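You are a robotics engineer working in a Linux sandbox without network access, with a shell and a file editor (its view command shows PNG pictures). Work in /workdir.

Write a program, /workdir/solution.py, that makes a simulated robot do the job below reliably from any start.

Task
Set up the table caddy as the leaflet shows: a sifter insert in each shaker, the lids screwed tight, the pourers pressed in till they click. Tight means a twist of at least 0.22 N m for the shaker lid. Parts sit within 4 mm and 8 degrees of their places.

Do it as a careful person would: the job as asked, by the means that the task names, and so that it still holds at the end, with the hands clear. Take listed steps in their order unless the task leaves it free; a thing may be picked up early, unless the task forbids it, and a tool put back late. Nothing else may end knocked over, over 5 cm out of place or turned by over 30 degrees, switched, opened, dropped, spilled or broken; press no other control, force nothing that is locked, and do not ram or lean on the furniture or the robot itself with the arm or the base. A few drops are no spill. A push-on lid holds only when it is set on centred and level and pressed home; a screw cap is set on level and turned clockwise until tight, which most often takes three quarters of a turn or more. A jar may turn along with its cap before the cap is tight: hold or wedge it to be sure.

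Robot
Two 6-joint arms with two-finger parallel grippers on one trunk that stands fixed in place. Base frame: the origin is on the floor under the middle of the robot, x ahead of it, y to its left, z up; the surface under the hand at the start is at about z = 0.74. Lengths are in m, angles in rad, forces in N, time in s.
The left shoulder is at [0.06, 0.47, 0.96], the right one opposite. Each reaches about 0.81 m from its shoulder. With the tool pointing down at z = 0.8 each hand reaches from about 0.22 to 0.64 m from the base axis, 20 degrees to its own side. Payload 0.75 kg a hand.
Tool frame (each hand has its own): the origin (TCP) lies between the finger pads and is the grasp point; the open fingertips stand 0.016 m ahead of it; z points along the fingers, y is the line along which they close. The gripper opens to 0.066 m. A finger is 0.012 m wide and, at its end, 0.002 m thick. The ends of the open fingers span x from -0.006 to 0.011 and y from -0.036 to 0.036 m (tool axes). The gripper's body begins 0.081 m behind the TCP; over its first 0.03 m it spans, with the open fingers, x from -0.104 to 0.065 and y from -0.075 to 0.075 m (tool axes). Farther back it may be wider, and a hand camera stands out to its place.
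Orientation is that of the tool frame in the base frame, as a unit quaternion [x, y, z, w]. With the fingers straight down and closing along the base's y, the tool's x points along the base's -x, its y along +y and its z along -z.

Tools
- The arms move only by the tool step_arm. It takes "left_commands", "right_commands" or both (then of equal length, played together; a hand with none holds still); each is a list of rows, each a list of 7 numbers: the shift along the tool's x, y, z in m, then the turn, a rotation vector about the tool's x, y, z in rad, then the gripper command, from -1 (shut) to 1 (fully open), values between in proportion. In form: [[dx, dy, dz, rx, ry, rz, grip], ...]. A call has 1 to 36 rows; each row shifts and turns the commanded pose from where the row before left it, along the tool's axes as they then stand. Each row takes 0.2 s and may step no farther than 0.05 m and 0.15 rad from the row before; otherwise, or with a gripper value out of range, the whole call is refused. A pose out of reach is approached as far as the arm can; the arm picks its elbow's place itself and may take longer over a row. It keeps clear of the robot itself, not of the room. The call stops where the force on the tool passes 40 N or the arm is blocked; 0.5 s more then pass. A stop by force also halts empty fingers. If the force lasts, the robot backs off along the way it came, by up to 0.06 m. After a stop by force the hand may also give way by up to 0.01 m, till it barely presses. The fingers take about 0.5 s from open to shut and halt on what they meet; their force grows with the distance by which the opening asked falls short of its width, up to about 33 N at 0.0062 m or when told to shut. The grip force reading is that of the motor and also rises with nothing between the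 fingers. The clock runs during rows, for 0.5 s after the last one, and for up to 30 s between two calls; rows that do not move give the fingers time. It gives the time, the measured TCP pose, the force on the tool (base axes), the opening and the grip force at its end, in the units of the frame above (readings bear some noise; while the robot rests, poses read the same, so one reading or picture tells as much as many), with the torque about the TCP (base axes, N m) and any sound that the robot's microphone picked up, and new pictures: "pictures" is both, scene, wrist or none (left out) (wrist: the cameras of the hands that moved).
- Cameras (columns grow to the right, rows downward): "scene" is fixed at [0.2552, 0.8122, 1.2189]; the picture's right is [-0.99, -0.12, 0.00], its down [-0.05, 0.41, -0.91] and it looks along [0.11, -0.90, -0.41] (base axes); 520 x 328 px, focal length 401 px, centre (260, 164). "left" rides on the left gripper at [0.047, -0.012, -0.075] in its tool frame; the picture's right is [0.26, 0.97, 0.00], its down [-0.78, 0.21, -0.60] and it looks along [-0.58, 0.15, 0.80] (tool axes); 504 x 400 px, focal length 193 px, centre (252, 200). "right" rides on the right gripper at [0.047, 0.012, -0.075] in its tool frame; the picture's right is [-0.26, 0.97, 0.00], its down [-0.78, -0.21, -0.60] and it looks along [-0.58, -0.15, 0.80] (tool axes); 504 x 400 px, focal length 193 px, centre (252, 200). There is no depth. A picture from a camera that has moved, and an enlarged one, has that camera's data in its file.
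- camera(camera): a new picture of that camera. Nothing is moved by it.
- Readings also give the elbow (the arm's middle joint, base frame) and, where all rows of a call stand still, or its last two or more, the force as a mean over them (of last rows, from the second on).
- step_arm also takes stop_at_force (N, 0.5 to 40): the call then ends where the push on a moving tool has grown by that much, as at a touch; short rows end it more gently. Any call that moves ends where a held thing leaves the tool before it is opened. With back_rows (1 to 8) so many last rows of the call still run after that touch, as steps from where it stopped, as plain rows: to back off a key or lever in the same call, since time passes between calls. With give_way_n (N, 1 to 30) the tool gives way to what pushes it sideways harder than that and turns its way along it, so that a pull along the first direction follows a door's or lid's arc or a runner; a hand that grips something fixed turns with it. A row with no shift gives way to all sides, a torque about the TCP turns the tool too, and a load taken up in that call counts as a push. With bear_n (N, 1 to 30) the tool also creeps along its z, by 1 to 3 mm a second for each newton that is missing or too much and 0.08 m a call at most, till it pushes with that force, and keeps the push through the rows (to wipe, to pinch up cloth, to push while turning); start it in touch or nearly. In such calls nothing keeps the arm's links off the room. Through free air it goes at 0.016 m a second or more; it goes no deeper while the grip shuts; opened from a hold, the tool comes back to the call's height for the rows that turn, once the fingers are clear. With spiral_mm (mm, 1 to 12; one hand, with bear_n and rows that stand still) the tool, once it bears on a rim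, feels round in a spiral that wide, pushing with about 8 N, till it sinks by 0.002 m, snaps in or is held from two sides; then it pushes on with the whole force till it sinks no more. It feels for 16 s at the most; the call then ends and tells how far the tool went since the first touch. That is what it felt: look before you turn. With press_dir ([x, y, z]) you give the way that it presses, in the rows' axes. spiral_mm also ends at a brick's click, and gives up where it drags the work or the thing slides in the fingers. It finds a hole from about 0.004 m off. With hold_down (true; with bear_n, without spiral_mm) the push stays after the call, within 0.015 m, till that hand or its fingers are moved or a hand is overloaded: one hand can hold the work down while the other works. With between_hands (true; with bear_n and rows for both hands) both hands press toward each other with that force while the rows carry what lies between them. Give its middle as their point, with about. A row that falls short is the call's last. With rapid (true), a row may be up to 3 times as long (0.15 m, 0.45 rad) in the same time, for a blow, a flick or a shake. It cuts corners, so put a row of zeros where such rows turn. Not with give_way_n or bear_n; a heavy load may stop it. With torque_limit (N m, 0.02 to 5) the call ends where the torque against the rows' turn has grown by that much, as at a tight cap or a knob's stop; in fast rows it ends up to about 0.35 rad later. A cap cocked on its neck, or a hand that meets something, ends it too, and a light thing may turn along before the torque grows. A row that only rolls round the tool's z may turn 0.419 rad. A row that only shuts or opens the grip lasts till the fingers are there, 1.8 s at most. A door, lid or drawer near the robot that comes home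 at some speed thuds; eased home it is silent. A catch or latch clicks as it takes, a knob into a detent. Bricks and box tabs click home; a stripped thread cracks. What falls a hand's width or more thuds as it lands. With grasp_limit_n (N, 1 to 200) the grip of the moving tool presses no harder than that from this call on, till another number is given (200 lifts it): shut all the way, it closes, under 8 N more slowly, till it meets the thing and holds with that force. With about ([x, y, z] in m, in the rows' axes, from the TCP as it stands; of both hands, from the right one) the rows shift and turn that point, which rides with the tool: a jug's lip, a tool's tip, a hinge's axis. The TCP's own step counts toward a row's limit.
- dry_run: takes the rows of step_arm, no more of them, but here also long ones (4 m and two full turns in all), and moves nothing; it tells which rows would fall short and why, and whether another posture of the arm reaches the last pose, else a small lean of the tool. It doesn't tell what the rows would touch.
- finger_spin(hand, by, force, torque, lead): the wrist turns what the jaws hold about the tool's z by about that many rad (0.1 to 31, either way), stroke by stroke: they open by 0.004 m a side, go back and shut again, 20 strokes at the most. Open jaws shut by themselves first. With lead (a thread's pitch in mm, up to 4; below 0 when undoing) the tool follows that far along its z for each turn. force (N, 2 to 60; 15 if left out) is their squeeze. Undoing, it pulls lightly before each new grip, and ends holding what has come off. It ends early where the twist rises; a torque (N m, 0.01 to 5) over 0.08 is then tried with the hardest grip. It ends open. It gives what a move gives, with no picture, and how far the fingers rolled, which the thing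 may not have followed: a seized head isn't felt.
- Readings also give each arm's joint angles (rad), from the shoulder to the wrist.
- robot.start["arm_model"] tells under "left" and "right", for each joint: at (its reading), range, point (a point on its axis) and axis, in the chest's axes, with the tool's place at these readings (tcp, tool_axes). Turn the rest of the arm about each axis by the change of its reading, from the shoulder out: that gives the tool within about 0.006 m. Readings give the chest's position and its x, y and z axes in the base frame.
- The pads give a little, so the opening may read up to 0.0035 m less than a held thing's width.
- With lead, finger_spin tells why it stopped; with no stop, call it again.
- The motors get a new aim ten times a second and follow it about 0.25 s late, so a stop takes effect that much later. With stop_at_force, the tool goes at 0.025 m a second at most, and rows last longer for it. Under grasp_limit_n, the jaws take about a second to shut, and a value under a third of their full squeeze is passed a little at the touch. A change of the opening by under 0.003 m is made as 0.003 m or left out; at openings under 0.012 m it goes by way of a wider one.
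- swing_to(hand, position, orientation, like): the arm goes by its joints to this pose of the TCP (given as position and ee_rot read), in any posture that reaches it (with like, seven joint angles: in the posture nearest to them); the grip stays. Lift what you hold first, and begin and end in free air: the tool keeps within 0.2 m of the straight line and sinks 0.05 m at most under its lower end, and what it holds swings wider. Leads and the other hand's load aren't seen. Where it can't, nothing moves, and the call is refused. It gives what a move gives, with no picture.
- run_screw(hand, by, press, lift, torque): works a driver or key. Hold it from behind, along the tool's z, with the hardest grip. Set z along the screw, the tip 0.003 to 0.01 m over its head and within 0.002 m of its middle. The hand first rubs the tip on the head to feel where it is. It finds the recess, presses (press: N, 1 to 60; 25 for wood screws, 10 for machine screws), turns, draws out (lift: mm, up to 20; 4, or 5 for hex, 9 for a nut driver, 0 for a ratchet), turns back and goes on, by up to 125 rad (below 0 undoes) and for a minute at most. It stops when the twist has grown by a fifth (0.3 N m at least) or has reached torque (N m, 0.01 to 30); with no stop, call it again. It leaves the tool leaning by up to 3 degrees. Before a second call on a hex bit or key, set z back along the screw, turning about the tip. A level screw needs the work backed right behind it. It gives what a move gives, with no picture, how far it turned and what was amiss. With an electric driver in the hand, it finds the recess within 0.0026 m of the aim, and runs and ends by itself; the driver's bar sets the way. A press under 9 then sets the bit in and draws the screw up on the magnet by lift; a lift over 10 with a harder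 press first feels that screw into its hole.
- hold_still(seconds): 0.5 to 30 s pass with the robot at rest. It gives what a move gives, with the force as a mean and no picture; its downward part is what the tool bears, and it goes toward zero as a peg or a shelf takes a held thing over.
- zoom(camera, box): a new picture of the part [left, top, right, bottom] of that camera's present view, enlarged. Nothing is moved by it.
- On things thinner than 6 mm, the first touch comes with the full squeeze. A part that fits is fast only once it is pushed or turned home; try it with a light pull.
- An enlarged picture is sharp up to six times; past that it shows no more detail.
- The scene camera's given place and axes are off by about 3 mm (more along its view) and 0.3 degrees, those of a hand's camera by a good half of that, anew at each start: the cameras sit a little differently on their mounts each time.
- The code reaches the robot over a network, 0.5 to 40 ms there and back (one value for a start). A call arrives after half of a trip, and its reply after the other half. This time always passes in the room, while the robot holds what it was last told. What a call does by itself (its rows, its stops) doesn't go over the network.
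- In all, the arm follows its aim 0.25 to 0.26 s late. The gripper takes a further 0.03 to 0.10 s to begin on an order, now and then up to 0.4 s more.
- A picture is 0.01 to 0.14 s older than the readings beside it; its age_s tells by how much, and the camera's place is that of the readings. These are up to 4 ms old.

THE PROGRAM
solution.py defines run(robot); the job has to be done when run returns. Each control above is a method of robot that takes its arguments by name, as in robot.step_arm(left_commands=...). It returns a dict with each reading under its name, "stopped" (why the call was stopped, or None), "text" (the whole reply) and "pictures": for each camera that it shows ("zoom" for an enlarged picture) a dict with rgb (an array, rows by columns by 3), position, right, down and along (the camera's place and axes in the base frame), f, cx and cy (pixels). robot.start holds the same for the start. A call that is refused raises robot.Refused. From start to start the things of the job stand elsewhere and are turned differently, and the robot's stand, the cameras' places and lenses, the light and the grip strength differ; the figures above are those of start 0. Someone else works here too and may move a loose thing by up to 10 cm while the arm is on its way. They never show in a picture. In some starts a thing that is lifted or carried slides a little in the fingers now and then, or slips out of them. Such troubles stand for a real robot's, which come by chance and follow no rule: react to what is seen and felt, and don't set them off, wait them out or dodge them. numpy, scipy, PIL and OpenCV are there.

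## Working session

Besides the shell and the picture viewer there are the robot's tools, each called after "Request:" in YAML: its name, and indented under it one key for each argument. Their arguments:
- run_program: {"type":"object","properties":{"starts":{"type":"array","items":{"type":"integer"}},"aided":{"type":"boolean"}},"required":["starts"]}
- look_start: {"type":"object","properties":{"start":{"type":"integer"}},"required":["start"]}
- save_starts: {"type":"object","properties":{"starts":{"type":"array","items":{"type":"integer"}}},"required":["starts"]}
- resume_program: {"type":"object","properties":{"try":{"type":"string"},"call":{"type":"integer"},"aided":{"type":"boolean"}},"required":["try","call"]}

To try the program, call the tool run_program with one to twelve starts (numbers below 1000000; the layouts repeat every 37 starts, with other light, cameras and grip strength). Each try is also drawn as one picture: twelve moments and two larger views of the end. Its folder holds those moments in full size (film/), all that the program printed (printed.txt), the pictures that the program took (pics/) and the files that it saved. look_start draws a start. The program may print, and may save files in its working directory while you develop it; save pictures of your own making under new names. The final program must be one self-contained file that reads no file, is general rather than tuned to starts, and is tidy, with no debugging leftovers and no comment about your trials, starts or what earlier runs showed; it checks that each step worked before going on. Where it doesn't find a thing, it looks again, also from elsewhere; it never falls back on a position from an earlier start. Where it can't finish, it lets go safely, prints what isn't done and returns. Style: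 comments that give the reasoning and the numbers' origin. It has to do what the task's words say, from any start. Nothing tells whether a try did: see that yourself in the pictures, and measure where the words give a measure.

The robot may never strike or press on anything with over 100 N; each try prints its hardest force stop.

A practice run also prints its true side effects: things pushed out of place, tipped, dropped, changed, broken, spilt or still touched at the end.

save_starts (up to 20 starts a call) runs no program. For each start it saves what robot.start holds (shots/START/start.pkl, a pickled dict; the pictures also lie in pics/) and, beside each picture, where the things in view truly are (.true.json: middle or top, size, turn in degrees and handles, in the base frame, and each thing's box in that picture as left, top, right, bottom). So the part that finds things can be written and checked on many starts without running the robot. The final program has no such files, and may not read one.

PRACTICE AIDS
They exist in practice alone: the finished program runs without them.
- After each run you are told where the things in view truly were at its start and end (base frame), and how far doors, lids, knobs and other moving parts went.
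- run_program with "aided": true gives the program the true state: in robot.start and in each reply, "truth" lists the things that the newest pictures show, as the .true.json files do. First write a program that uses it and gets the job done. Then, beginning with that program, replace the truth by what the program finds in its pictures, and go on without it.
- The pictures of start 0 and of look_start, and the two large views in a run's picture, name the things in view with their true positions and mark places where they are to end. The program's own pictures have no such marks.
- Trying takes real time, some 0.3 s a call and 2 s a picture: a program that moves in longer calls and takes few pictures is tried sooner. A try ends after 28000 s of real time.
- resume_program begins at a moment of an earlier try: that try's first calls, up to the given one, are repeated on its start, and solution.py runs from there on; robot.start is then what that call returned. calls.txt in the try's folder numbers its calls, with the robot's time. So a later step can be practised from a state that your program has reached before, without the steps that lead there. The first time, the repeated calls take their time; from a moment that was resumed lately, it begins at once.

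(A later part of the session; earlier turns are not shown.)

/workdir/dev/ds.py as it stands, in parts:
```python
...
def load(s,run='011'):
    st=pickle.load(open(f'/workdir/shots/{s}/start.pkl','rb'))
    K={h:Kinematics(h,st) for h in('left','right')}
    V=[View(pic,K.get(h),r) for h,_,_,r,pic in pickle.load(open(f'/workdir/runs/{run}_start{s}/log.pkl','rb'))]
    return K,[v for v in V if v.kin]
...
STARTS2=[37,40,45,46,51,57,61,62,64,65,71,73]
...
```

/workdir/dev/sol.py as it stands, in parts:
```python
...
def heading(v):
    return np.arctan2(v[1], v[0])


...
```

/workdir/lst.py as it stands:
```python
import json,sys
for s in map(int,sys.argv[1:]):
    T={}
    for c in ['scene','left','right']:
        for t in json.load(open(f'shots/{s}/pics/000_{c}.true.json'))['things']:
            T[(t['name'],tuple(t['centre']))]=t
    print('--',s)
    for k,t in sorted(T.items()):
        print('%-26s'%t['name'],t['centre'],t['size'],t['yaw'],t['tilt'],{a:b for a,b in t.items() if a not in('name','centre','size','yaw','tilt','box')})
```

```bash
cd /workdir && cat src/64* dev/tplan.py dev/h.py dev/x_cal.py dev/ds.py dev/t4.py build.py mk.sh
```

```text
# ---------------------------------------------------------------- planning
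REGRASP = 4.0  # the cost of setting a part down on its way, to take it again


class Seat:
    """A place that takes a part: a pocket of the caddy, or the top of the bottle `under` it."""

    def __init__(self, world, kind, name, under=None):
        self.world, self.kind, self.name, self.under = world, kind, name, under
        # How far the part's foot goes down past the mouth. A lid comes onto the insert's flange.
        self.depth = {INSERT: 0.0074, LID: 0.0106, POURER: 0.014}.get(kind, POCKET_DEPTH)

    @property
    def mouth(self):
        """The part's pose as its foot is about to go in."""
        if self.under is None:
            return self.world.caddy @ pose([*PLACES[self.name][:2], 0])
        top = self.under.kind.height + (0.0056 if self.kind is LID else 0)
        return pose(apply(self.under.pose, UP * top), self.world.caddy[:3, :3])

    @property
    def pose(self):
        return shifted(self.mouth, -UP * self.depth)

    @property
    def occupant(self):
        return next((p for p in self.world.parts if p.seat is self), None)


def free_spots(world, heights, count=14):
    """Well-spread places on the board with nothing near them."""
    clear = (abs(heights.plain - BOARD_Z) < 0.001).reshape(MAP_SHAPE)
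    room = cv2.distanceTransform(clear.astype(np.uint8), cv2.DIST_L2, 5) * MAP_STEP
    spots = []
    while len(spots) < count and room.max() > 0.03:
        i, j = np.unravel_index(room.argmax(), MAP_SHAPE)
        spots.append([*(MAP_CORNER + (np.array([i, j]) + 0.5) * MAP_STEP), BOARD_Z])
        cv2.circle(room, (int(j), int(i)), int(0.055 / MAP_STEP), 0, -1)
    return np.array(spots).reshape(-1, 3)


def put_downs(world, heights, kind, lying):
    """Poses in which a part can wait on the board, with nothing within a centimetre."""
    stance = tilted(np.pi / 2, 12) if lying else turned(kind.period or 1, 4 if kind.period else 1)
    poses = np.vstack([resting(kind, R, free_spots(world, heights)) for R in stance])
    body = np.vstack([(s[:len(s) // 2] * (1 - t) + s[len(s) // 2:] * t) for s in kind.solids for t in np.linspace(0, 1, 5)])
    edge = np.array([past_edge(world.board, BOARD_SIZE, apply(T, kind.hull)).max() for T in poses])
    return poses[(heights.room(poses, body, -0.002) > 2) & (edge < -0.008)]


class Leg:
    """One carry: this arm takes the part by a grasp and brings it to a seat, or to a pose on the board."""

    def __init__(self, cost, part, arm, hold, width, goal, seat=None):
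        self.cost, self.part, self.arm, self.hold, self.width = cost, part, arm, hold, width
        self.goal, self.seat = goal, seat


class Planner:
    """Finds the cheapest way for a part to a seat, with up to two stops on the way."""

    def __init__(self, world, arms):
        self.world, self.arms, self.known = world, arms, {}

    def remember(self, key, compute):
            self.known[key] = compute()

    def taking(self, part):
        def compute():
            under = part.seat and part.seat.under
            cost, turn = (a[0] for a in grasp_efforts(self.arms, self.world.heights(part, under), part.kind, part.pose[None]))
            grasps = GRASPS[part.kind]
            tools = part.pose @ grasps.poses[np.arange(len(grasps.cost)), turn]
            for T in part.failed:  # try another way than one that went wrong
                cost = cost + 3 * np.exp(-norm(tools[..., :3, :3] - T[:3, :3]).sum(-1))
            return cost + grasps.cost, turn
        return self.remember(part, compute)

    def seating(self, seat, *others):
        """With `others`, as it will be once those seats are filled."""
        def compute():
            extra = [Part(s.kind, s.pose) for s in others]
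            self.world.parts += extra
            heights = self.world.heights(seat.under)
            del self.world.parts[len(self.world.parts) - len(extra):]
            cost, turn = (a[0] for a in grasp_efforts(self.arms, heights, seat.kind, seat.pose[None]))
            holds = GRASPS[seat.kind].poses[np.arange(cost.shape[1]), turn]
            return cost + [strain(arm, tipped(seat, arm) @ H) for arm, H in zip(self.arms, holds)], turn
        return self.remember((seat, others), compute)

    def stops(self, kind, lying, seats):
        """Poses to set a part down at, the seat of each if any, and their grasps' costs and turns."""
        def compute():
            if kind in (CARD, POURER):  # these cannot stand by themselves, but a pourer can wait in any cruet
                stops = [(s.pose @ pose(R=R), s) for s in seats if kind is POURER for R in turned(2 * np.pi, 12)]
                found = [grasp_efforts(self.arms, self.world.heights(s.under), kind, T[None]) for T, s in stops]
                return (stops, *map(np.concatenate, zip(*found))) if stops else ([], None, None)
            heights = self.world.heights()
            poses = np.vstack([put_downs(self.world, heights, kind, way) for way in {False, lying}])
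            return [(T, None) for T in poses], *grasp_efforts(self.arms, heights, kind, poses)
        return self.remember((id(GRASPS[kind]), lying), compute)

    def first_leg(self, part, seat, seats):
        """The first carry of the best way, with the whole way's cost; None if there is none."""
        grasps = GRASPS[part.kind]
        take, take_turn = self.taking(part)
        put, put_turn = self.seating(seat)

        def leg(costs, turns, goal, to):
            a, g = np.unravel_index(costs.argmin(), costs.shape)
            hold = grasps.poses[g, take_turn[a, g]]
            # The part's frame is turned by one of its equal turns, so that the hold stays the same.
            return Leg(costs[a, g], part, self.arms[a], hold, grasps.width[g],
                       goal @ grasps.poses[g, turns[a, g]] @ inv(hold), to)

        best = leg(take + put, put_turn, seat.pose, seat)
        if best.cost > REGRASP + 1 and np.isfinite(take.min() + put.min()):
            stops, cost, turn = self.stops(part.kind, abs(part.pose[2, 2]) < 0.3, seats)
            if stops:
                cost = cost + np.array([np.inf if s is seat else 0 for _, s in stops], np.float32)[:, None, None]
                onward = (cost + grasps.cost + put).min((1, 2)) + REGRASP
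                if ((take + cost).min((1, 2)) + onward).min() > 3 * REGRASP:
                    onward = np.minimum(onward, (cost + grasps.cost + (cost + onward[:, None, None]).min(0)).min((1, 2)) + REGRASP)
                total = take + cost + onward[:, None, None]
                k = total.min((1, 2)).argmin()
                best = min(best, leg(total[k], turn[k], *stops[k]), key=lambda leg: leg.cost)
        return best if np.isfinite(best.cost) else None

    def next_leg(self, pairs):
        """Of these (part, seat) pairs, the one to go on with: a cheap one, and before all one whose
        seat would be hard to get at once the others are filled."""
        seats = list(dict.fromkeys(seat for _, seat in pairs))
        empty = [s for s in seats if s.occupant is None]
        legs = []
        for part, seat in pairs:
            leg = self.first_leg(part, seat, empty) if seat.occupant in (None, part) else None
            if leg:
                now, last = ((self.seating(seat, *others)[0] + GRASPS[seat.kind].cost).min()
                             for others in ([], [s for s in empty if s is not seat]))
                legs.append((min(leg.cost, 8) - 2 * min(last - now, 8) - 20 * bool(part.seat), leg))
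        return min(legs, key=lambda pair: pair[0], default=(0, None))[1]


# How a part is eased in: it is tipped, its lowest point dips into the mouth, slides to the
# mouth's wall, which centres it, and then it is set upright. The numbers are the distance of
# that point from the axis, the angle, how far inside the wall it dips, how deep, and how far
# it is pushed past the wall. A lid goes over its neck, so its lowest point starts outside.
EASING = {**dict.fromkeys(SHAKERS, (0.030, 0.15, 0.003, 0.003, 0.002)),
          **dict.fromkeys(CRUETS, (0.030, 0.12, 0.003, 0.003, 0.002)),
          POT: (0.015, 0.2, 0.003, 0.003, 0.002), INSERT: (0.015, 0.15, 0.002, 0.002, 0.0015),
          LID: (0.020, 0.12, -0.002, 0.002, 0.0015), CARD: (0.028, 0.2, 0.005, 0.004, 0.002),
          POURER: (0, 0, 0, 0, 0)}


def low_side(seat, arm):
    """A part is tipped towards the shoulder, since a soft arm that presses down drifts the other
    way; a bottle over its nearest corner, the card over its nearer end."""
    mouth = seat.mouth
    turn = heading(arm.shoulder - mouth[:3, 3]) - heading(mouth[:, 0])
    if seat.kind.period == np.pi / 2:
        turn -= wrap(turn - np.pi / 4, np.pi / 2)
    elif seat.kind is CARD:
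        turn -= wrap(turn, np.pi)
    return compass(heading(mouth[:, 0]) + turn)


def tipped(seat, arm, share=1.0, slide=0.0, rise=0.0, mouth=None):
    """The part's pose over its seat, tipped by a share of its angle, then slid and raised."""
    reach, angle = EASING[seat.kind][:2]
    mouth, side = seat.mouth if mouth is None else mouth, low_side(seat, arm)
    low = mouth[:3, 3] + side * reach
    return pose(low + side * slide + UP * rise, rot(np.cross(UP, side) * angle * share)) @ pose(-low) @ mouth
from viz import *
import os,time,warnings;warnings.simplefilter('ignore')
NAMES={'chilli flakes':'chilli flakes shaker','oregano':'oregano','cheese':'cheese','salt':'salt','olive oil':'olive','chilli oil':'chilli oil','vinegar':'vinegar','insert':'insert','lid':'lid','toothpicks':'pot','card':'card'}
def synth(s):
    TR=truth(s);card=[x for x in TR if 'card' in x['name']];c=flat_pose(*TR[0]['centre'][:2],np.radians(TR[0]['yaw']),CADDY_Z)
    if not card: return None
    cp=np.array(card[0]['centre'] if card else [0,0,0]);b=flat_pose(cp[0]-.007,cp[1]+.33,0,BOARD_Z);W=World(b,c);W.tray=b@pose([-.031,-.28,.004]);W.leaflet=b@pose([.205,0,-.014])
    for x in TR[1:]:
        kind=[k for k in WANTED if NAMES.get(k.name,'xx') in x['name']][0];p=np.array(x['centre']);t=np.radians(x['tilt'] if x['tilt']>4 else 0)
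        l=apply(inv(b),p);out=(np.pi*(l[0]<0)) if abs(l[0])-.16>abs(l[1])-.44 else np.sign(l[1])*np.pi/2
        R=rot_z(np.radians(x['yaw'])) if not t else rot_z(out)@rot_y(t)@rot_z(np.pi/4*(abs(p[2]-.768)<.002))
        W.parts.append(Part(kind,pose(p-R@kind.middle,R)))
    for y in(-.07,0,.07): W.parts.append(Part(POURER,W.tray@pose([-.046,y,0])))
    for T in put_downs(W,W.heights(),LID,False):
        if len(W.of(LID))<4 and T[1,3]>b[1,3]+.1: W.parts.append(Part(LID,T))
    return W
def real(s):
    b,c,t,l,F=pickle.load(open(f'found{s}.pkl','rb'));W=World(b,c);W.tray=t;W.leaflet=l;W.parts=[Part(KN[n],T) for n,T in F];return W
if __name__=='__main__':
  st=pickle.load(open('/workdir/shots/0/start.pkl','rb'));arms=[Kinematics(h,st) for h in('left','right')]
  for s in map(int,sys.argv[1:]):
    W=real(s) if s>36 else synth(s);t=time.process_time();out=[]
    if W is None: continue
    W.holders=[apply(p.pose,grid([-.04,.04],[-.011,.011],[.012])) for p in W.of(CARD)]+[apply(p.pose,level(ring(.012,8),.018)) for p in W.of(POURER)]
    for group in (SHAKERS,[INSERT],[LID],[POT],[CARD],CRUETS,[POURER]):
        k=group[0]
        seats=[Seat(W,k,b.kind.name,b) for b in W.of(*(CRUETS if k is POURER else SHAKERS)) if b.done] if k in(INSERT,LID,POURER) else [Seat(W,k,k.name) for k in group]
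        for it in range(14):
            pairs=[(p,q) for q in seats if not(q.occupant and q.occupant.done) for p in W.of(q.kind) if not p.done]
            if not pairs: break
            leg=Planner(W,arms).next_leg(pairs)
            if not leg: 
                P=Planner(W,arms);p,q=pairs[0];E=Heights([],-9);f=lambda T:grasp_efforts(arms,E,p.kind,T[None])[0][0].min(1).round(0)
                out.append(f'\n   STUCK {p.kind.name} {p.middle} take {P.taking(p)[0].min(1).round(0)} {f(p.pose)} put {q.pose[:3,3]} {P.seating(q)[0].min(1).round(0)} {f(q.pose)}')
                for p,q in pairs:
                    if not p.done and not q.occupant: p.pose=q.pose;p.seat=q;p.done=True
                break
            p=leg.part;p.pose=leg.goal;p.seat=leg.seat;p.done=bool(leg.seat) and (k is not POURER or norm(leg.goal[:3,0]-W.caddy[:3,0])<.01)
            lean=np.arctan2(-leg.hold[2,0],-leg.hold[2,2]);z=apply(leg.hold,UP*PAD)[2]
            if leg.cost>float(os.environ.get('C',3.5)):out.append('%s%s:%s%.0f(w%d,z%d,l%.1f)%s'%(p.kind.name[:2],p.kind.name[-1],leg.arm.name[0].upper(),leg.cost,leg.width*1e3,z*1e3,lean,'' if p.done else '>' if leg.goal[2,2]>.9 else '>_'))
    print(s,'%ds'%(time.process_time()-t),*out,flush=True)
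import pickle,os,sys
np.set_printoptions(precision=4,suppress=True,linewidth=200)
LOG=[]
def restore(robot,name):
    S,c,b=pickle.load(open(f'/workdir/dev/state{name}.pkl','rb'));A={}
    for h,d in S.items():
        a=Arm.__new__(Arm);a.__dict__.update(d);a.robot=robot;A[h]=a
        if 'lead' not in d: a.lead=a.inverse(a.aim)-a.target
    robot.start=pickle.load(open(f"/workdir/shots/{int(os.getcwd().split('start')[-1])%37}/start.pkl",'rb'))
    return A['left'],A['right'],c,b
def store(name,L,R,c,b):
    pickle.dump(({a.name:{k:v for k,v in vars(a).items() if k!='robot'} for a in (L,R)},c,b),open(f'/workdir/dev/state{name}.pkl','wb'))
    L.robot.hold_still(seconds=.5)
def park(a): a.travel(pose([.25,-a.side*.5,1.08],DOWN))
def snapv(a,tag,point=None,radius=None):
    a.rest();v=a.look_at(point,radius) if radius else a.look();LOG.append((tag,v.rgb,v.f,v.centre,v.T,a.pose,a.gap));pickle.dump(LOG,open('log.pkl','wb'));return v
def scene(robot,tag,p,r=.08):
    v=View(robot.start['pictures']['scene']);uv=v.project(np.array(p));h=v.f*r/norm(v.eye-p)*np.array([520/328,1])
    uv=np.clip(uv,h,[520,328]-h)
    z=robot.zoom(camera='scene',box=np.r_[uv-h,uv+h].round().astype(int).tolist());v=View(z['pictures']['zoom']);LOG.append((tag,v.rgb,v.f,v.centre,v.T,None,None));pickle.dump(LOG,open('log.pkl','wb'))
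    return z
def tru(a,name,near=None):
    for cam in (a.name,'scene'):
        t=a.robot.camera(camera=cam)['truth'];t=t['things'] if isinstance(t,dict) else t
        t=[x for x in t if name in x['name']]
        if near is not None: t=[x for x in t if norm(np.array(x['centre'])-near)<.05]
        if t: x=t[0];return np.array(x['centre']),x['yaw'],x['tilt']
def st(a,tag,T=None):
    r=a.reply;h=a.name
    e='' if T is None else 'err %s %s'%(np.round(between(T,a.pose)[:3]*1e3,1),np.round(np.degrees(between(T,a.pose)[3:]),1))
    snd=[l for l in r['text'].split('\n') if not l.startswith(('time','left','right','chest'))]
    print(tag,np.round(a.pose[:3,3],4),e,'F',r[h+'_ft_force'],'T',r[h+'_torque'],'g',r[h+'_finger_gap'],r[h+'_finger_force'],*snd)
def lookat(a,tag,tgt,az,el,dist,r):
    "camera at distance dist from tgt, seen from heading az, elevation el"
    tgt=np.array(tgt,float);cam=tgt+dist*(compass(az)*np.cos(el)+UP*np.sin(el));rng=np.random.default_rng(0)
    Rs=np.array([tool_axes(rng.uniform(-np.pi,np.pi),rng.uniform(0,1.3),rng.uniform(-np.pi,np.pi)) for _ in range(4000)])
    T=np.tile(np.eye(4),(len(Rs),1,1));T[:,:3,:3]=Rs;T[:,:3,3]=cam-Rs@a.mount[:3,3]
    X=np.einsum('j,kji->ki',tgt-cam,Rs@a.mount[:3,:3]);cost=norm(X[:,:2]/np.maximum(X[:,2:],1e-3)-[0,-.5])+9*~a.reaches(T)+9*(T[:,2,3]<tgt[2]+.03)+.1*abs(a.inverse(T)[:,3])
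    k=np.nanargmin(cost)
    if cost[k]>9: print('no view',tag);return
    T=T[k];a.line(shifted(a.true_pose(a.target),UP*max(0,.97-a.pose[2,3])));a.travel(shifted(T,UP*max(0,.97-T[2,3])));a.line(T);return snapv(a,tag,tgt,r)
def tipped(M,d,b,phi,lat,z):
    "part pose: M (foot at mouth level) tipped by phi about its low point M+d*b, then shifted"
    p=M[:3,3]+d*b;Rr=rot(np.cross(UP,d)*phi)
    return pose(p+d*lat+UP*z,Rr)@pose(-p)@M
def seat(a,G,M,d,b,phi,s,dip,depth,over=.004,verbose=False):
    f=lambda *k:tipped(M,d,b,*k)@G
    a.line(f(phi,-s,.018),step=.012);a.trim();a.line(f(phi,-s,.006),step=.006);a.trim()
    a.line(f(phi,-s,-dip),step=.004);e1=between(f(phi,-s,-dip)@inv(G),a.pose@inv(G))
    a.line(f(phi,np.sign(s)*over,-dip),step=.002);e2=between(f(phi,0,-dip)@inv(G),a.pose@inv(G))
    a.line(f(0,np.sign(s)*over*.6,-dip-.003),step=.003);e3=between(M,a.pose@inv(G))
    M2=shifted(M,e3[:3]*[1,1,0]-d*np.sign(s)*.0007)
    a.line(shifted(M2,-UP*depth)@G,step=.004);e4=between(M,a.pose@inv(G))
    print(*[np.round(e[:3]*1e3,1) for e in (e1,e2,e3,e4)],a.reply[a.name+'_ft_force'][2]);return M2
def pick(a,O,G,w,force=None):
    T=O@G;a.opening=w;a.line(shifted(a.true_pose(a.target),UP*max(0,.89-a.pose[2,3])));a.travel(pose(np.r_[T[:2,3],.89],T[:3,:3]));a.line(shifted(T,UP*.03));a.trim();a.line(shifted(T,UP*.012),step=.008);a.trim();a.line(T,step=.005);st(a,'at',T);a.grip(0,force);st(a,'grip');G=inv(O)@a.pose
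    a.line(shifted(T,UP*.02),step=.007);a.line(pose(np.r_[T[:2,3],.89],T[:3,:3]));return G
def grasp(z,yaw,lean,back=.012):
    R=tool_axes(yaw,lean,yaw);return pose(np.array([0,0,z])-R[:,2]*back,R)
import traceback,warnings
warnings.simplefilter('ignore')
_send=Arm.send
def send(self,rows,**k):
    _send(self,rows,**k)
    x=[l for l in self.reply['text'].split('\n') if not l.startswith(('time','left_','right_','chest','left joints','right joints'))]
    if x: print('TEXT',*x,[k for k in self.reply if not k.startswith(('left','right','chest'))])
Arm.send=send
STIFF=np.array([120,280,250,45,110,20.])
def press(a,T,F,point):
    "aim at T plus what gives the force F (base axes) at point"
    J=a.jacobian(point);q=a.joints_for(T);dq=J[:3].T@F/STIFF
    a.target=q;a.send(a.rows_to(a.forward(q+a.lead+dq)))
import pickle,os,sys
SURVEY=[(.46,.32,1.03,-1.4,0,0),(.44,.12,.99,-.7,.2,.8),(.33,.16,1.05,0,0,0),(.27,.30,1.0,0,.5,0),(.33,.47,1.0,-1.0,.5,-1.0),(.45,.48,1.0,-1.7,.4,-1.7),(.55,.48,1.0,-.9,.5,-.9),(.52,.50,1.02,0,.3,0),(.56,.31,1.0,0,.45,0),(.48,.13,1.0,0,.4,0),(.52,.24,1.0,.9,.45,.9),(.36,.12,1.0,1.0,.5,1.0),(.33,.05,.98,.4,.4,.3),(.42,.10,.99,1.3,.25,1.5),(.47,.08,.98,2.5,.45,.5),(.63,.33,1.0,2.8,.3,.2)]
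def poses(s):
    return [pose([x,-s*(y+(.03*s-.02 if y>.2 else 0)),z],tool_axes(s*yaw,lean,s*az)) for x,y,z,yaw,lean,az in SURVEY]
def park(a): a.travel(pose([.25,-a.side*.5,1.08],DOWN))
def run(robot):
    A={h:Arm(robot,h) for h in('left','right')};LOG=[]
    init=View.__init__
    def rec(self,pic,kin,reply):
        LOG.append((kin.name,{k:v for k,v in pic.items() if k!='rgb'},{k:v for k,v in reply.items() if k!='pictures'}))
    View.__init__=rec
    for a in A.values(): a.swing(pose([.25,-a.side*.5,1.08],DOWN))
    for a in A.values():
        for T in poses(a.side):
            a.travel(T);a.rest();a.look();a.look((0,0,.5,.5));a.look((.5,0,1,.5))
        park(a)
    pickle.dump((robot.start,LOG),open('log.pkl','wb'))
import pickle,json,sys
sys.path.insert(0,'/workdir');import build;build.build('dev/sol.py')
from sol import *
from PIL import Image
np.set_printoptions(precision=3,suppress=True,linewidth=200)
STARTS=[1,2,4,6,7,8,9,11,27,28,31,35]
def load(s,run='011'):
    st=pickle.load(open(f'/workdir/shots/{s}/start.pkl','rb'))
    K={h:Kinematics(h,st) for h in('left','right')}
    V=[View(pic,K.get(h),r) for h,_,_,r,pic in pickle.load(open(f'/workdir/runs/{run}_start{s}/log.pkl','rb'))]
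    return K,[v for v in V if v.kin]
def truth(s): return json.load(open(f'/workdir/shots/{s}/pics/000_scene.true.json'))['things']
def mont(ims,cols=4,sc=1,f='/workdir/m.png'):
    ims=[cv2.resize(i,None,fx=sc,fy=sc,interpolation=cv2.INTER_AREA if sc<1 else cv2.INTER_CUBIC) for i in ims]
    h=max(i.shape[0] for i in ims);w=max(i.shape[1] for i in ims);W=np.zeros((h*-(-len(ims)//cols),w*min(cols,len(ims)),3),'u1')
    for k,i in enumerate(ims): W[h*(k//cols):][:i.shape[0],w*(k%cols):w*(k%cols)+i.shape[1]]=i if i.ndim==3 else i[...,None]
    Image.fromarray(W).save(f)
def loadc(s):
    K,V=load(s);e,c,b=pickle.load(open(f'/workdir/dev/cal{s}.pkl','rb'))
    for h in K:K[h].errors=e[h];K[h].cast=colour_cast([v.rgb for v in V if v.kin is K[h]])
    V=[v for v in V if v.kin]
    for v in V:v.T=v.true_pose()
    return K,V,c,b
import glob
STARTS2=[37,40,45,46,51,57,61,62,64,65,71,73]
def load2(s,run='034'):
    d=f'/workdir/runs/{run}_start{s}';st,L=pickle.load(open(d+'/log.pkl','rb'));F=[f for f in sorted(glob.glob(d+'/pics/*.png')) if '/000_' not in f];assert len(F)==len(L)
    K={h:Kinematics(h,st) for h in('left','right')}
    return K,[View({**p,'rgb':np.array(Image.open(f).convert('RGB'))},K[h],r) for f,(h,p,r) in zip(F,L)]
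def loadc2(s):
    K,V=load2(s);e,c,b=pickle.load(open(f'/workdir/dev/cal{s}.pkl','rb'))
    for h in K:K[h].errors=e[h];K[h].cast=colour_cast([v.rgb for v in V[::3] if v.kin is K[h]])
    for v in V:v.T=v.true_pose()
    return K,V,c,b
from ds import *
import time
NAMES={'chilli flakes':'chilli flakes shaker','oregano':'oregano','cheese':'cheese','salt':'salt','olive oil':'olive','chilli oil':'chilli oil','vinegar':'vinegar','insert':'insert','lid':'lid','toothpicks':'pot','card':'card','pourer':'pourer'}
for s in map(int,sys.argv[1:]):
    K,V,c,b=loadc2(s);TR=truth(s%37);off=np.r_[c[:2,3]-TR[0]['centre'][:2],0];t=time.process_time()
    W=World(b,c);W.tray=find_tray(V[::3],W);W.leaflet=find_leaflet(V[::3],W);t1=time.process_time()-t
    faint=find_parts(V,W);F=[(p.kind,p.pose,p.match) for p in W.parts];out=[];used=set()
    for kind,T,m in F:
        tr=[(norm(apply(T,kind.middle)-x['centre']-off),i,x) for i,x in enumerate(TR) if NAMES[kind.name] in x['name']]
        e,i,x=min(tr) if tr else (9,0,0);tilt=np.degrees(np.arccos(T[2,2]))
        if e<.02: used.add(i)
        out.append('%s%d%s%s'%(kind.name[:2]+kind.name[-1],m*100,'/%d'%tilt if tilt>4 else '',('*%d'%(e*1e3) if e>.0025 else '')+('!t%d'%x['tilt'] if abs(x['tilt']-tilt)>6 else '') if e<.02 else '?' if kind in(LID,POURER) else '(%.2f,%.2f)!!'%tuple(T[:2,3])))
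    print(s,len(F),'%ds'%(time.process_time()-t),*[o for o in out if '!' in o or '/' in o or int(o[3:5])<45],'MISS',[x['name'] for i,x in enumerate(TR) if i and i not in used],[(round(m,2),k.name,p) for m,k,p in faint[:3]],'%.1f'%t1,*[np.r_[(inv(b)@T)[:2,3],heading(T[:,0])] for T in(W.tray,W.leaflet)],flush=True)
    pickle.dump((b,c,W.tray,W.leaflet,[(k.name,T) for k,T,m in F]),open(f'found{s}.pkl','wb'))
import glob,sys
def build(out='solution.py',extra=''):
    s='\n\n'.join(open(f).read() for f in sorted(glob.glob('/workdir/src/*.py')))
    if extra: s+='\n\n'+open(extra).read()
    open('/workdir/'+out,'w').write(s)
if __name__=='__main__':
    build('dev/sol.py')
    build('solution.py',sys.argv[1] if len(sys.argv)>1 else '')
cd /workdir; cat dev/h.py dev/x.py > dev/hx.py; cat >> dev/hx.py <<'F'
_run=run
def run(robot):
    try: _run(robot)
    except Exception as e: print('EXC',repr(e),[(f.name,f.lineno) for f in traceback.extract_tb(e.__traceback__)][1:5])
F
python3 build.py dev/hx.py; rm -f m.png
```

View /workdir/start0/pics/000_scene.png

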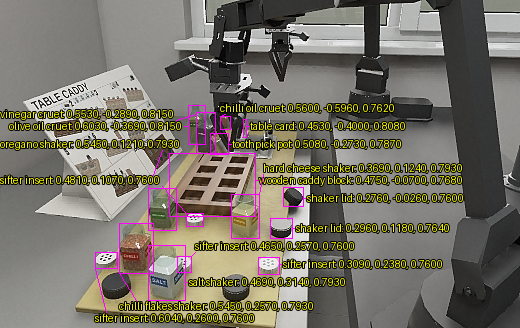

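```bash
cd /workdir && export OMP_NUM_THREADS=1 OPENBLAS_NUM_THREADS=1; python3 lst.py 0; python3 lst.py 3; ls runs | tail -20; cat dev/show.py dev/viz.py
```

```text
-- 0
chilli flakes shaker       [0.545, 0.257, 0.793] [0.045, 0.045, 0.078] -90.0 0 {'foot_top_z': [0.754, 0.832]}
chilli oil cruet           [0.56, -0.596, 0.762] [0.045, 0.045, 0.122] -91.0 90 {'foot_top_z': [0.74, 0.785]}
hard cheese shaker         [0.369, 0.124, 0.793] [0.045, 0.045, 0.078] -110.0 0 {'foot_top_z': [0.754, 0.832]}
olive oil cruet            [0.603, -0.369, 0.815] [0.045, 0.045, 0.122] 180.0 0 {'foot_top_z': [0.754, 0.876]}
oregano shaker             [0.545, 0.121, 0.793] [0.045, 0.045, 0.078] -90.0 0 {'foot_top_z': [0.754, 0.832]}
salt shaker                [0.469, 0.314, 0.793] [0.045, 0.045, 0.078] 168.0 0 {'foot_top_z': [0.754, 0.832]}
shaker lid                 [0.276, -0.026, 0.76] [0.046, 0.046, 0.02] 131.0 31 {'foot_top_z': [0.735, 0.786]}
shaker lid                 [0.296, 0.118, 0.764] [0.046, 0.046, 0.02] -103.0 0 {'foot_top_z': [0.754, 0.774]}
sifter insert              [0.309, 0.238, 0.76] [0.036, 0.036, 0.013] 98.0 0 {'foot_top_z': [0.754, 0.767]}
sifter insert              [0.465, 0.257, 0.76] [0.036, 0.036, 0.013] -90.0 0 {'foot_top_z': [0.754, 0.767]}
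sifter insert              [0.481, 0.107, 0.76] [0.036, 0.036, 0.013] 2.0 0 {'foot_top_z': [0.754, 0.767]}
sifter insert              [0.604, 0.26, 0.76] [0.036, 0.036, 0.013] 99.0 0 {'foot_top_z': [0.754, 0.767]}
table card                 [0.453, -0.4, 0.808] [0.056, 0.002, 0.1] -90.0 2 {'foot_top_z': [0.758, 0.858]}
toothpick pot              [0.508, -0.273, 0.787] [0.03, 0.03, 0.062] -31.0 31 {'foot_top_z': [0.75, 0.825]}
vinegar cruet              [0.553, -0.289, 0.815] [0.045, 0.045, 0.122] 76.0 0 {'foot_top_z': [0.754, 0.876]}
wooden caddy block         [0.475, -0.07, 0.768] [0.29, 0.16, 0.028] -90.0 0 {'foot_top_z': [0.754, 0.782]}
-- 3
chilli flakes shaker       [0.622, 0.314, 0.793] [0.045, 0.045, 0.078] -89.0 0 {'foot_top_z': [0.754, 0.832]}
chilli oil cruet           [0.376, -0.256, 0.815] [0.045, 0.045, 0.122] 162.0 0 {'foot_top_z': [0.754, 0.876]}
hard cheese shaker         [0.402, 0.206, 0.793] [0.045, 0.045, 0.078] -89.0 0 {'foot_top_z': [0.754, 0.832]}
olive oil cruet            [0.47, -0.55, 0.768] [0.045, 0.045, 0.122] -179.0 90 {'foot_top_z': [0.736, 0.8]}
oregano shaker             [0.625, 0.178, 0.793] [0.045, 0.045, 0.078] -89.0 0 {'foot_top_z': [0.754, 0.832]}
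salt shaker                [0.399, 0.312, 0.793] [0.045, 0.045, 0.078] -143.0 0 {'foot_top_z': [0.754, 0.832]}
shaker lid                 [0.383, 0.073, 0.764] [0.046, 0.046, 0.02] -166.0 0 {'foot_top_z': [0.754, 0.774]}
shaker lid                 [0.48, 0.241, 0.764] [0.046, 0.046, 0.02] -48.0 0 {'foot_top_z': [0.754, 0.774]}
sifter insert              [0.427, 0.149, 0.76] [0.036, 0.036, 0.013] 77.0 0 {'foot_top_z': [0.754, 0.767]}
sifter insert              [0.542, 0.313, 0.76] [0.036, 0.036, 0.013] -89.0 0 {'foot_top_z': [0.754, 0.767]}
sifter insert              [0.545, 0.177, 0.76] [0.036, 0.036, 0.013] -89.0 0 {'foot_top_z': [0.754, 0.767]}
sifter insert              [0.691, 0.261, 0.754] [0.036, 0.036, 0.013] -15.0 50 {'foot_top_z': [0.734, 0.775]}
table card                 [0.541, -0.344, 0.808] [0.056, 0.002, 0.1] -89.0 2 {'foot_top_z': [0.758, 0.858]}
toothpick pot              [0.663, -0.399, 0.785] [0.03, 0.03, 0.062] -126.0 0 {'foot_top_z': [0.754, 0.816]}
vinegar cruet              [0.799, -0.312, 0.762] [0.045, 0.045, 0.122] 2.0 90 {'foot_top_z': [0.74, 0.785]}
wooden caddy block         [0.558, -0.014, 0.768] [0.29, 0.16, 0.028] -89.0 0 {'foot_top_z': [0.754, 0.782]}
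028_start5
029_start5
030_start5
031_start5
032_start5
033_start5
034_start37
034_start40
034_start45
034_start46
034_start51
034_start57
034_start61
034_start62
034_start64
034_start65
034_start71
034_start73
035_start5
036_start0
import sys,glob,pickle,cv2,numpy as np
from PIL import Image
d=sorted(glob.glob('/workdir/runs/*'))[-1] if len(sys.argv)<2 or sys.argv[1]=='-' else glob.glob('/workdir/runs/'+sys.argv[1]+'*')[0]
L=pickle.load(open(d+'/log.pkl','rb'));sel=sys.argv[2:];L=[l for l in L if not sel or l[0] in sel]
c=min(3,len(L)) if len(L)<=9 else 4;W=np.zeros((400*-(-len(L)//c),520*c,3),'u1')
for k,l in enumerate(L):
    im=l[1].copy();cv2.putText(im,str(l[0]),(4,16),0,.55,(255,0,255),1);W[400*(k//c):][:im.shape[0],520*(k%c):520*(k%c)+im.shape[1]]=im
Image.fromarray(W).save('/workdir/m.png')
from ds import *
def crop(v,p,r,n=180,shape=None,T=None,col=(255,0,255)):
    uv=v.project(p);k=n/2/(r/v.pixel_size(p))
    M=np.array([[k,0,n/2-k*uv[0]],[0,k,n/2-k*uv[1]]]);im=cv2.warpAffine(v.rgb,M,(n,n),flags=cv2.INTER_CUBIC)
    if shape is not None:
        w=shape.showing(apply(inv(T),v.eye)[None])[0]>.2
        A,B=(v.project(apply(T,shape.points[w]+s*shape.along[w]))*k+M[:,2] for s in(-.0012,.0012))
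        for a,b in zip(A,B): cv2.line(im,tuple(np.clip(a*8,-9e3,9e3).astype(int)),tuple(np.clip(b*8,-9e3,9e3).astype(int)),col,1,cv2.LINE_AA,3)
    return im
def best(V,p,n=8):
    near=[v for v,g in zip(V,sharpest(V,p[None],n)) if g[0]];near.sort(key=lambda v:norm(p-v.eye)/v.f);return near
KN={k.name:k for k in WANTED}
```

```bash
cd /workdir/dev && export OMP_NUM_THREADS=1 OPENBLAS_NUM_THREADS=1; cat >> t4.py <<'E'
import resource;print(resource.getrusage(0).ru_maxrss)
E
python3 t4.py 51; cat /sys/fs/cgroup/memory.max; python3 -c "
from ds import *
for s in STARTS2:
    b,c,t,l,F=pickle.load(open(f'found{s}.pkl','rb'));print(s,s%37,b[:2,3],c[:2,3],l[:2,3]-b[:2,3],heading(l[:,0]).round(2))"
```

```text
51 18 6s chs44 tos51/25*6!t0 MISS ['sifter insert', 'olive oil cruet'] [(np.float64(0.92), 'insert', array([0.612, 0.24 , 0.756])), (np.float64(0.59), 'insert', array([ 0.288, -0.379,  0.755])), (np.float64(0.59), 'insert', array([ 0.466, -0.469,  0.765]))] 1.5 [-0.03  -0.279  0.04 ] [ 0.214 -0.048  0.027]
234484
37 0 [ 0.451 -0.071] [ 0.481 -0.072] [ 0.209 -0.034] -0.09
40 3 [ 0.536 -0.019] [ 0.565 -0.018] [0.221 0.018] 0.09
45 8 [ 0.493 -0.022] [ 0.479 -0.084] [ 0.204 -0.061] -0.13
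46 9 [ 0.446 -0.074] [ 0.475 -0.074] [ 0.19  -0.007] -0.03
51 14 [ 0.447 -0.117] [ 0.477 -0.115] [ 0.214 -0.047] 0.03
57 20 [ 0.493 -0.02 ] [ 0.438 -0.051] [ 0.21  -0.037] 0.06
61 24 [ 0.498 -0.018] [ 0.527 -0.018] [ 0.204 -0.016] 0.06
62 25 [ 0.448 -0.021] [ 0.449 -0.026] [0.209 0.035] -0.02
64 27 [ 0.507 -0.071] [ 0.535 -0.07 ] [ 0.214 -0.041] 0.08
65 28 [ 0.496 -0.118] [ 0.526 -0.117] [0.2   0.058] 0.1
71 34 [ 0.447 -0.019] [ 0.477 -0.018] [ 0.206 -0.053] -0.08
73 36 [ 0.442 -0.015] [ 0.472 -0.015] [0.204 0.011] -0.13cat: /sys/fs/cgroup/memory.max: No such file or directory
```

```bash
cd /workdir; for r in 028 030 031 032 033; do echo "== $r"; sed -n '/^def run(robot)/,/^_run=run/p' runs/${r}_start5/solution.py | head -40 | cut -c1-260; done; tail -c 1500 runs/032_start5/printed.txt
```

```text
== 028
def run(robot):
    L,R,c,b=restore(robot,'5f');G,Ck=pickle.load(open('/workdir/dev/tmp4.pkl','rb'));P=Ck[:3,3]
    L.grip(0,200);st(L,'g',Ck@pose(R=rot_z(.6))@G)
    print('aim',L.aim[:3,3],'read',L.reply['left_position'])
    try: L.line(*[Ck@pose(R=rot_z(a))@G for a in np.linspace(.6,-.2,11)[1:]],torque_limit=.15)
    except Stopped as e: pass
    print('read',L.reply['left_position'])
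    L.grip(.056);print('read',L.reply['left_position'])
    d=robot.dry_run(left_commands=[[0,0,0,0,0,0,1]]);print({k:v for k,v in d.items() if k in('text',)},list(d))
    d=robot.dry_run(left_commands=[[0,0,.3,0,0,0,1]]);print(d['text'])
    d=robot.dry_run(left_commands=[[0,0,-.01,0,0,0,1],[0,0,0,0,0,6.,1]]);print(d['text'])
_run=run
def run(robot):
    try: _run(robot)
    except Exception as e: print('EXC',repr(e),[(f.name,f.lineno) for f in traceback.extract_tb(e.__traceback__)][1:5])
== 030
def run(robot):
    L,R,c,b=restore(robot,'5f');G,Ck=pickle.load(open('/workdir/dev/tmp4.pkl','rb'));P=Ck[:3,3]
    print(Ck[2,3]);Ck[2,3]=.826
    def rep(tag):
        t=robot.camera(camera='left')['truth'];t=t['things'] if isinstance(t,dict) else t
        f=lambda n:[(x['yaw'],x['centre']) for x in t if n in x['name'] and norm(np.array(x['centre'])-P)<.12][:1]
        print(tag,round(np.degrees(between(Ck@G,L.pose)[5])),round(between(Ck@G,L.pose)[2]*1e3),L.reply['left_torque'][2],L.gap,L.reply['left_finger_force'],[y for y,_ in f('lid')+f('oregano')],*f('caddy'))
    L.line(Ck@pose(R=rot_z(.6))@G)
    for lim in (.15,.25,.35,.5,.8):
        L.grip(0,200)
        try: L.line(*[Ck@pose(R=rot_z(a))@G for a in np.linspace(.6,-.2,11)[1:]],torque_limit=lim)
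        except Stopped as e: print('stop')
        rep(lim);L.grip(.056);rep('open')
        L.line(*[Ck@pose(R=rot_z(a))@G for a in np.linspace(between(Ck@G,L.pose)[5],.6,7)])
_run=run
def run(robot):
    try: _run(robot)
    except Exception as e: print('EXC',repr(e),[(f.name,f.lineno) for f in traceback.extract_tb(e.__traceback__)][1:5])
== 031
def run(robot):
    L,R,c,b=restore(robot,'5');off=np.r_[c[:2,3]-[.475,-.12],0]
    R.swing(pose([.3,-.45,1.03],DOWN))
    O=pose(np.array([.288,-.504,.754])+off,rot_z(np.radians(-8)))
    T=O@grasp(.075,0,.3);R.line(pose([.288,-.504,1.0],T[:3,:3]));R.line(shifted(T,UP*.08));R.trim();R.line(T,step=.008);st(R,'at',T);R.grip(0);st(R,'grip');G=inv(O)@R.pose
    R.line(shifted(T,UP*.02),step=.007);R.line(shifted(T,UP*.17))
    M=c@pose([.035,.03,0],rot_z(np.pi/2));R.line(shifted(M,UP*.15)@G);R.line(shifted(M,UP*.03)@G);snapv(R,'hover',M[:3,3]+UP*.05,.08)
    seat(R,G,M,unit(np.array([-1.,-1,0])),.030,.12,.003,.003,.019,.002);st(R,'in');R.grip(.066);R.line(shifted(R.true_pose(R.target),UP*.1),step=.015)
    print(tru(R,'vinegar'),tru(R,'caddy'))
    O=pose(np.array([.375,-.47,.758])+off);T=O@grasp(.023,0,.3)
    R.line(pose([.375,-.47,1.0],T[:3,:3]));R.line(shifted(T,UP*.08));snapv(R,'pourer',O[:3,3]+UP*.03,.05);R.opening=.05;R.trim();R.line(T,step=.008);st(R,'at',T);R.grip(0);st(R,'grip');G=inv(O)@R.pose
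    R.line(shifted(T,UP*.03),step=.007);snapv(R,'lift',(R.pose@inv(G))[:3,3]+UP*.01,.04);R.line(shifted(T,UP*.2));snapv(R,'hand',(R.pose@inv(G))[:3,3]+UP*.03,.04);scene(robot,'sc',(R.pose@inv(G))[:3,3]+UP*.03,.05)
    M=c@pose([.035,.03,.102],rot_z(np.pi/2));R.line(shifted(M,UP*.06)@G);R.line(shifted(M,UP*.01)@G,step=.01);snapv(R,'over',M[:3,3]+UP*.01,.04);scene(robot,'sc2',M[:3,3]+UP*.03,.05)
    print(tru(R,'pourer',M[:3,3]+UP*.04),tru(R,'vinegar'))
    pickle.dump((G,M),open('/workdir/dev/tmp5.pkl','wb'));store('5g',L,R,c,b)
_run=run
def run(robot):
    try: _run(robot)
    except Exception as e: print('EXC',repr(e),[(f.name,f.lineno) for f in traceback.extract_tb(e.__traceback__)][1:5])
== 032
def run(robot):
    L,R,c,b=restore(robot,'5g');G,M=pickle.load(open('/workdir/dev/tmp5.pkl','rb'));R.trim()
    def rep(t): e=between(M,R.pose@inv(G));print(t,np.round(e[:3]*1e3,1),np.round(np.degrees(e[3:5]),1),R.reply['right_ft_force'],R.gap)
    for z in (.002,-.004,-.008,-.012,-.016,-.019):
        R.line(shifted(M,UP*z)@G,step=.003);rep(z)
    snapv(R,'in',M[:3,3]+UP*.0,.04)
    for F in (4,8,12,16,20,25):
        press(R,shifted(M,-UP*.019)@G,-UP*F,M[:3,3]);rep(F)
    snapv(R,'pressed',M[:3,3]+UP*.0,.04)
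    press(R,R.pose,-UP*0,M[:3,3]);R.grip(.05);R.line(shifted(R.pose,UP*.06),step=.01);snapv(R,'free',M[:3,3]+UP*.01,.04)
    print(tru(R,'pourer',M[:3,3]+UP*.02),tru(R,'vinegar'),tru(R,'caddy'))
_run=run
def run(robot):
    try: _run(robot)
    except Exception as e: print('EXC',repr(e),[(f.name,f.lineno) for f in traceback.extract_tb(e.__traceback__)][1:5])
== 033
def run(robot):
    L,R,c,b=restore(robot,'5');off=np.r_[c[:2,3]-[.475,-.12],0]
    R.swing(pose([.3,-.35,1.03],DOWN))
    O=pose(np.array([.321,-.304,.754])+off,rot_z(.5))
    T=O@grasp(.036,0,.3);R.line(shifted(T,UP*.08));R.trim();R.line(T,step=.008);st(R,'at',T);R.grip(0);st(R,'grip');G=inv(O)@R.pose
    R.line(shifted(T,UP*.02),step=.007);R.line(shifted(T,UP*.1));print(R.gap)
    M=c@pose([.105,.02,0],rot_z(np.pi/2+.5));R.line(shifted(M,UP*.07)@G);R.line(shifted(M,UP*.02)@G);snapv(R,'hover',M[:3,3]+UP*.02,.05)
    seat(R,G,M,unit(np.array([-1.,-1,0])),.015,.2,.003,.003,.019,.002);st(R,'in');R.grip(.05);R.line(shifted(R.true_pose(R.target),UP*.1),step=.015)
    print(tru(R,'pot'),tru(R,'caddy'))
    O=pose(np.array([.453,-.45,.758])+off,rot_z(np.pi/2));T=O@grasp(.075,0,.3);R.opening=.03
    R.line(shifted(T,UP*.1));R.line(shifted(T,UP*.05));snapv(R,'card',O[:3,3]+UP*.06,.07);R.trim();R.line(T,step=.008);st(R,'at',T);R.grip(0);st(R,'grip');G=inv(O)@R.pose
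    R.line(shifted(T,UP*.03),step=.007);R.line(shifted(T,UP*.1));snapv(R,'hand',(R.pose@inv(G))[:3,3]+UP*.04,.06)
    M=c@pose([.105,.0645,0],rot_z(np.pi));R.line(shifted(M,UP*.07)@G);R.line(shifted(M,UP*.01)@G,step=.01);snapv(R,'over',M[:3,3],.04);print(tru(R,'card'),R.gap)
    pickle.dump((G,M),open('/workdir/dev/tmp6.pkl','wb'));store('5h',L,R,c,b)
    d=-M[:3,0];n=-M[:3,1]
    def rep(t): e=between(M,R.pose@inv(G));print(t,np.round(e[:3]*1e3,1),R.reply['right_ft_force'][2])
    f=lambda phi,lat,z,s:shifted(tipped(M,d,.028,phi,lat,z),n*s)@G
    R.line(f(.2,-.005,.005,-.003),step=.005);R.trim();R.line(f(.2,-.005,-.004,-.003),step=.003);rep('touch')
    for s in (-.0015,0,.0015,.003): R.line(f(.2,-.005,-.004,s),step=.001);rep(s)
    snapv(R,'corner',M[:3,3],.04)
    R.line(f(.2,.002,-.005,.001),step=.002);rep('end');R.line(f(0,.0015,-.007,0),step=.003);rep('up');R.line(f(0,0,-.019,0),step=.004);rep('down');R.grip(.02);R.line(shifted(R.true_pose(R.target),UP*.06),step=.015);snapv(R,'done',M[:3,3]+UP*.03,.07)
    print(tru(R,'card'),tru(R,'caddy'))
_run=run
def run(robot):
    try: _run(robot)
    except Exception as e: print('EXC',repr(e),[(f.name,f.lineno) for f in traceback.extract_tb(e.__traceback__)][1:5])
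0.002 [-0.2 -0.2  1.9] [-0.1 -0. ] [1.1, 1.0, 3.8] 0.0235
-0.004 [1.4 1.4 0.1] [ 0.1 -0.5] [3.5, 4.0, 10.4] 0.0235
-0.008 [ 3.2  1.1 -1.3] [ 0.1 -1. ] [6.7, 4.2, 6.6] 0.0235
-0.012 [  0.6  -1.2 -12. ] [-0.4 -0.1] [0.5, 0.0, 4.4] 0.0235
-0.016 [  2.8  -0.6 -13.4] [-0.1 -0.5] [3.2, 1.6, 4.8] 0.0235
-0.019 [  3.7  -0.6 -14.4] [-0.  -0.7] [1.3, 0.6, 8.0] 0.0235
4 [  3.7  -0.5 -15.4] [ 0.2 -1. ] [6.4, 5.3, 13.3] 0.0235
8 [  3.3  -0.6 -15.7] [ 0.3 -0.8] [-2.5, -3.6, 13.3] 0.0235
TEXT heard: snap ['stopped', 'text', 'time', 'heard', 'truth', 'pictures']
12 [  3.   -0.6 -16.7] [ 0.2 -0.7] [6.6, 5.2, 18.4] 0.0235
16 [  2.7  -0.8 -16.9] [ 0.2 -0.6] [-1.8, -2.1, 18.3] 0.0235
20 [  2.7  -0.8 -17. ] [ 0.2 -0.6] [5.4, 4.4, 25.4] 0.0235
25 [  2.5  -0.9 -17.5] [ 0.2 -0.5] [4.5, 3.1, 28.4] 0.0235
None (array([ 0.504, -0.155,  0.823]), 90.0, 0) (array([ 0.475, -0.12 ,  0.768]), -90.0, 0)
```

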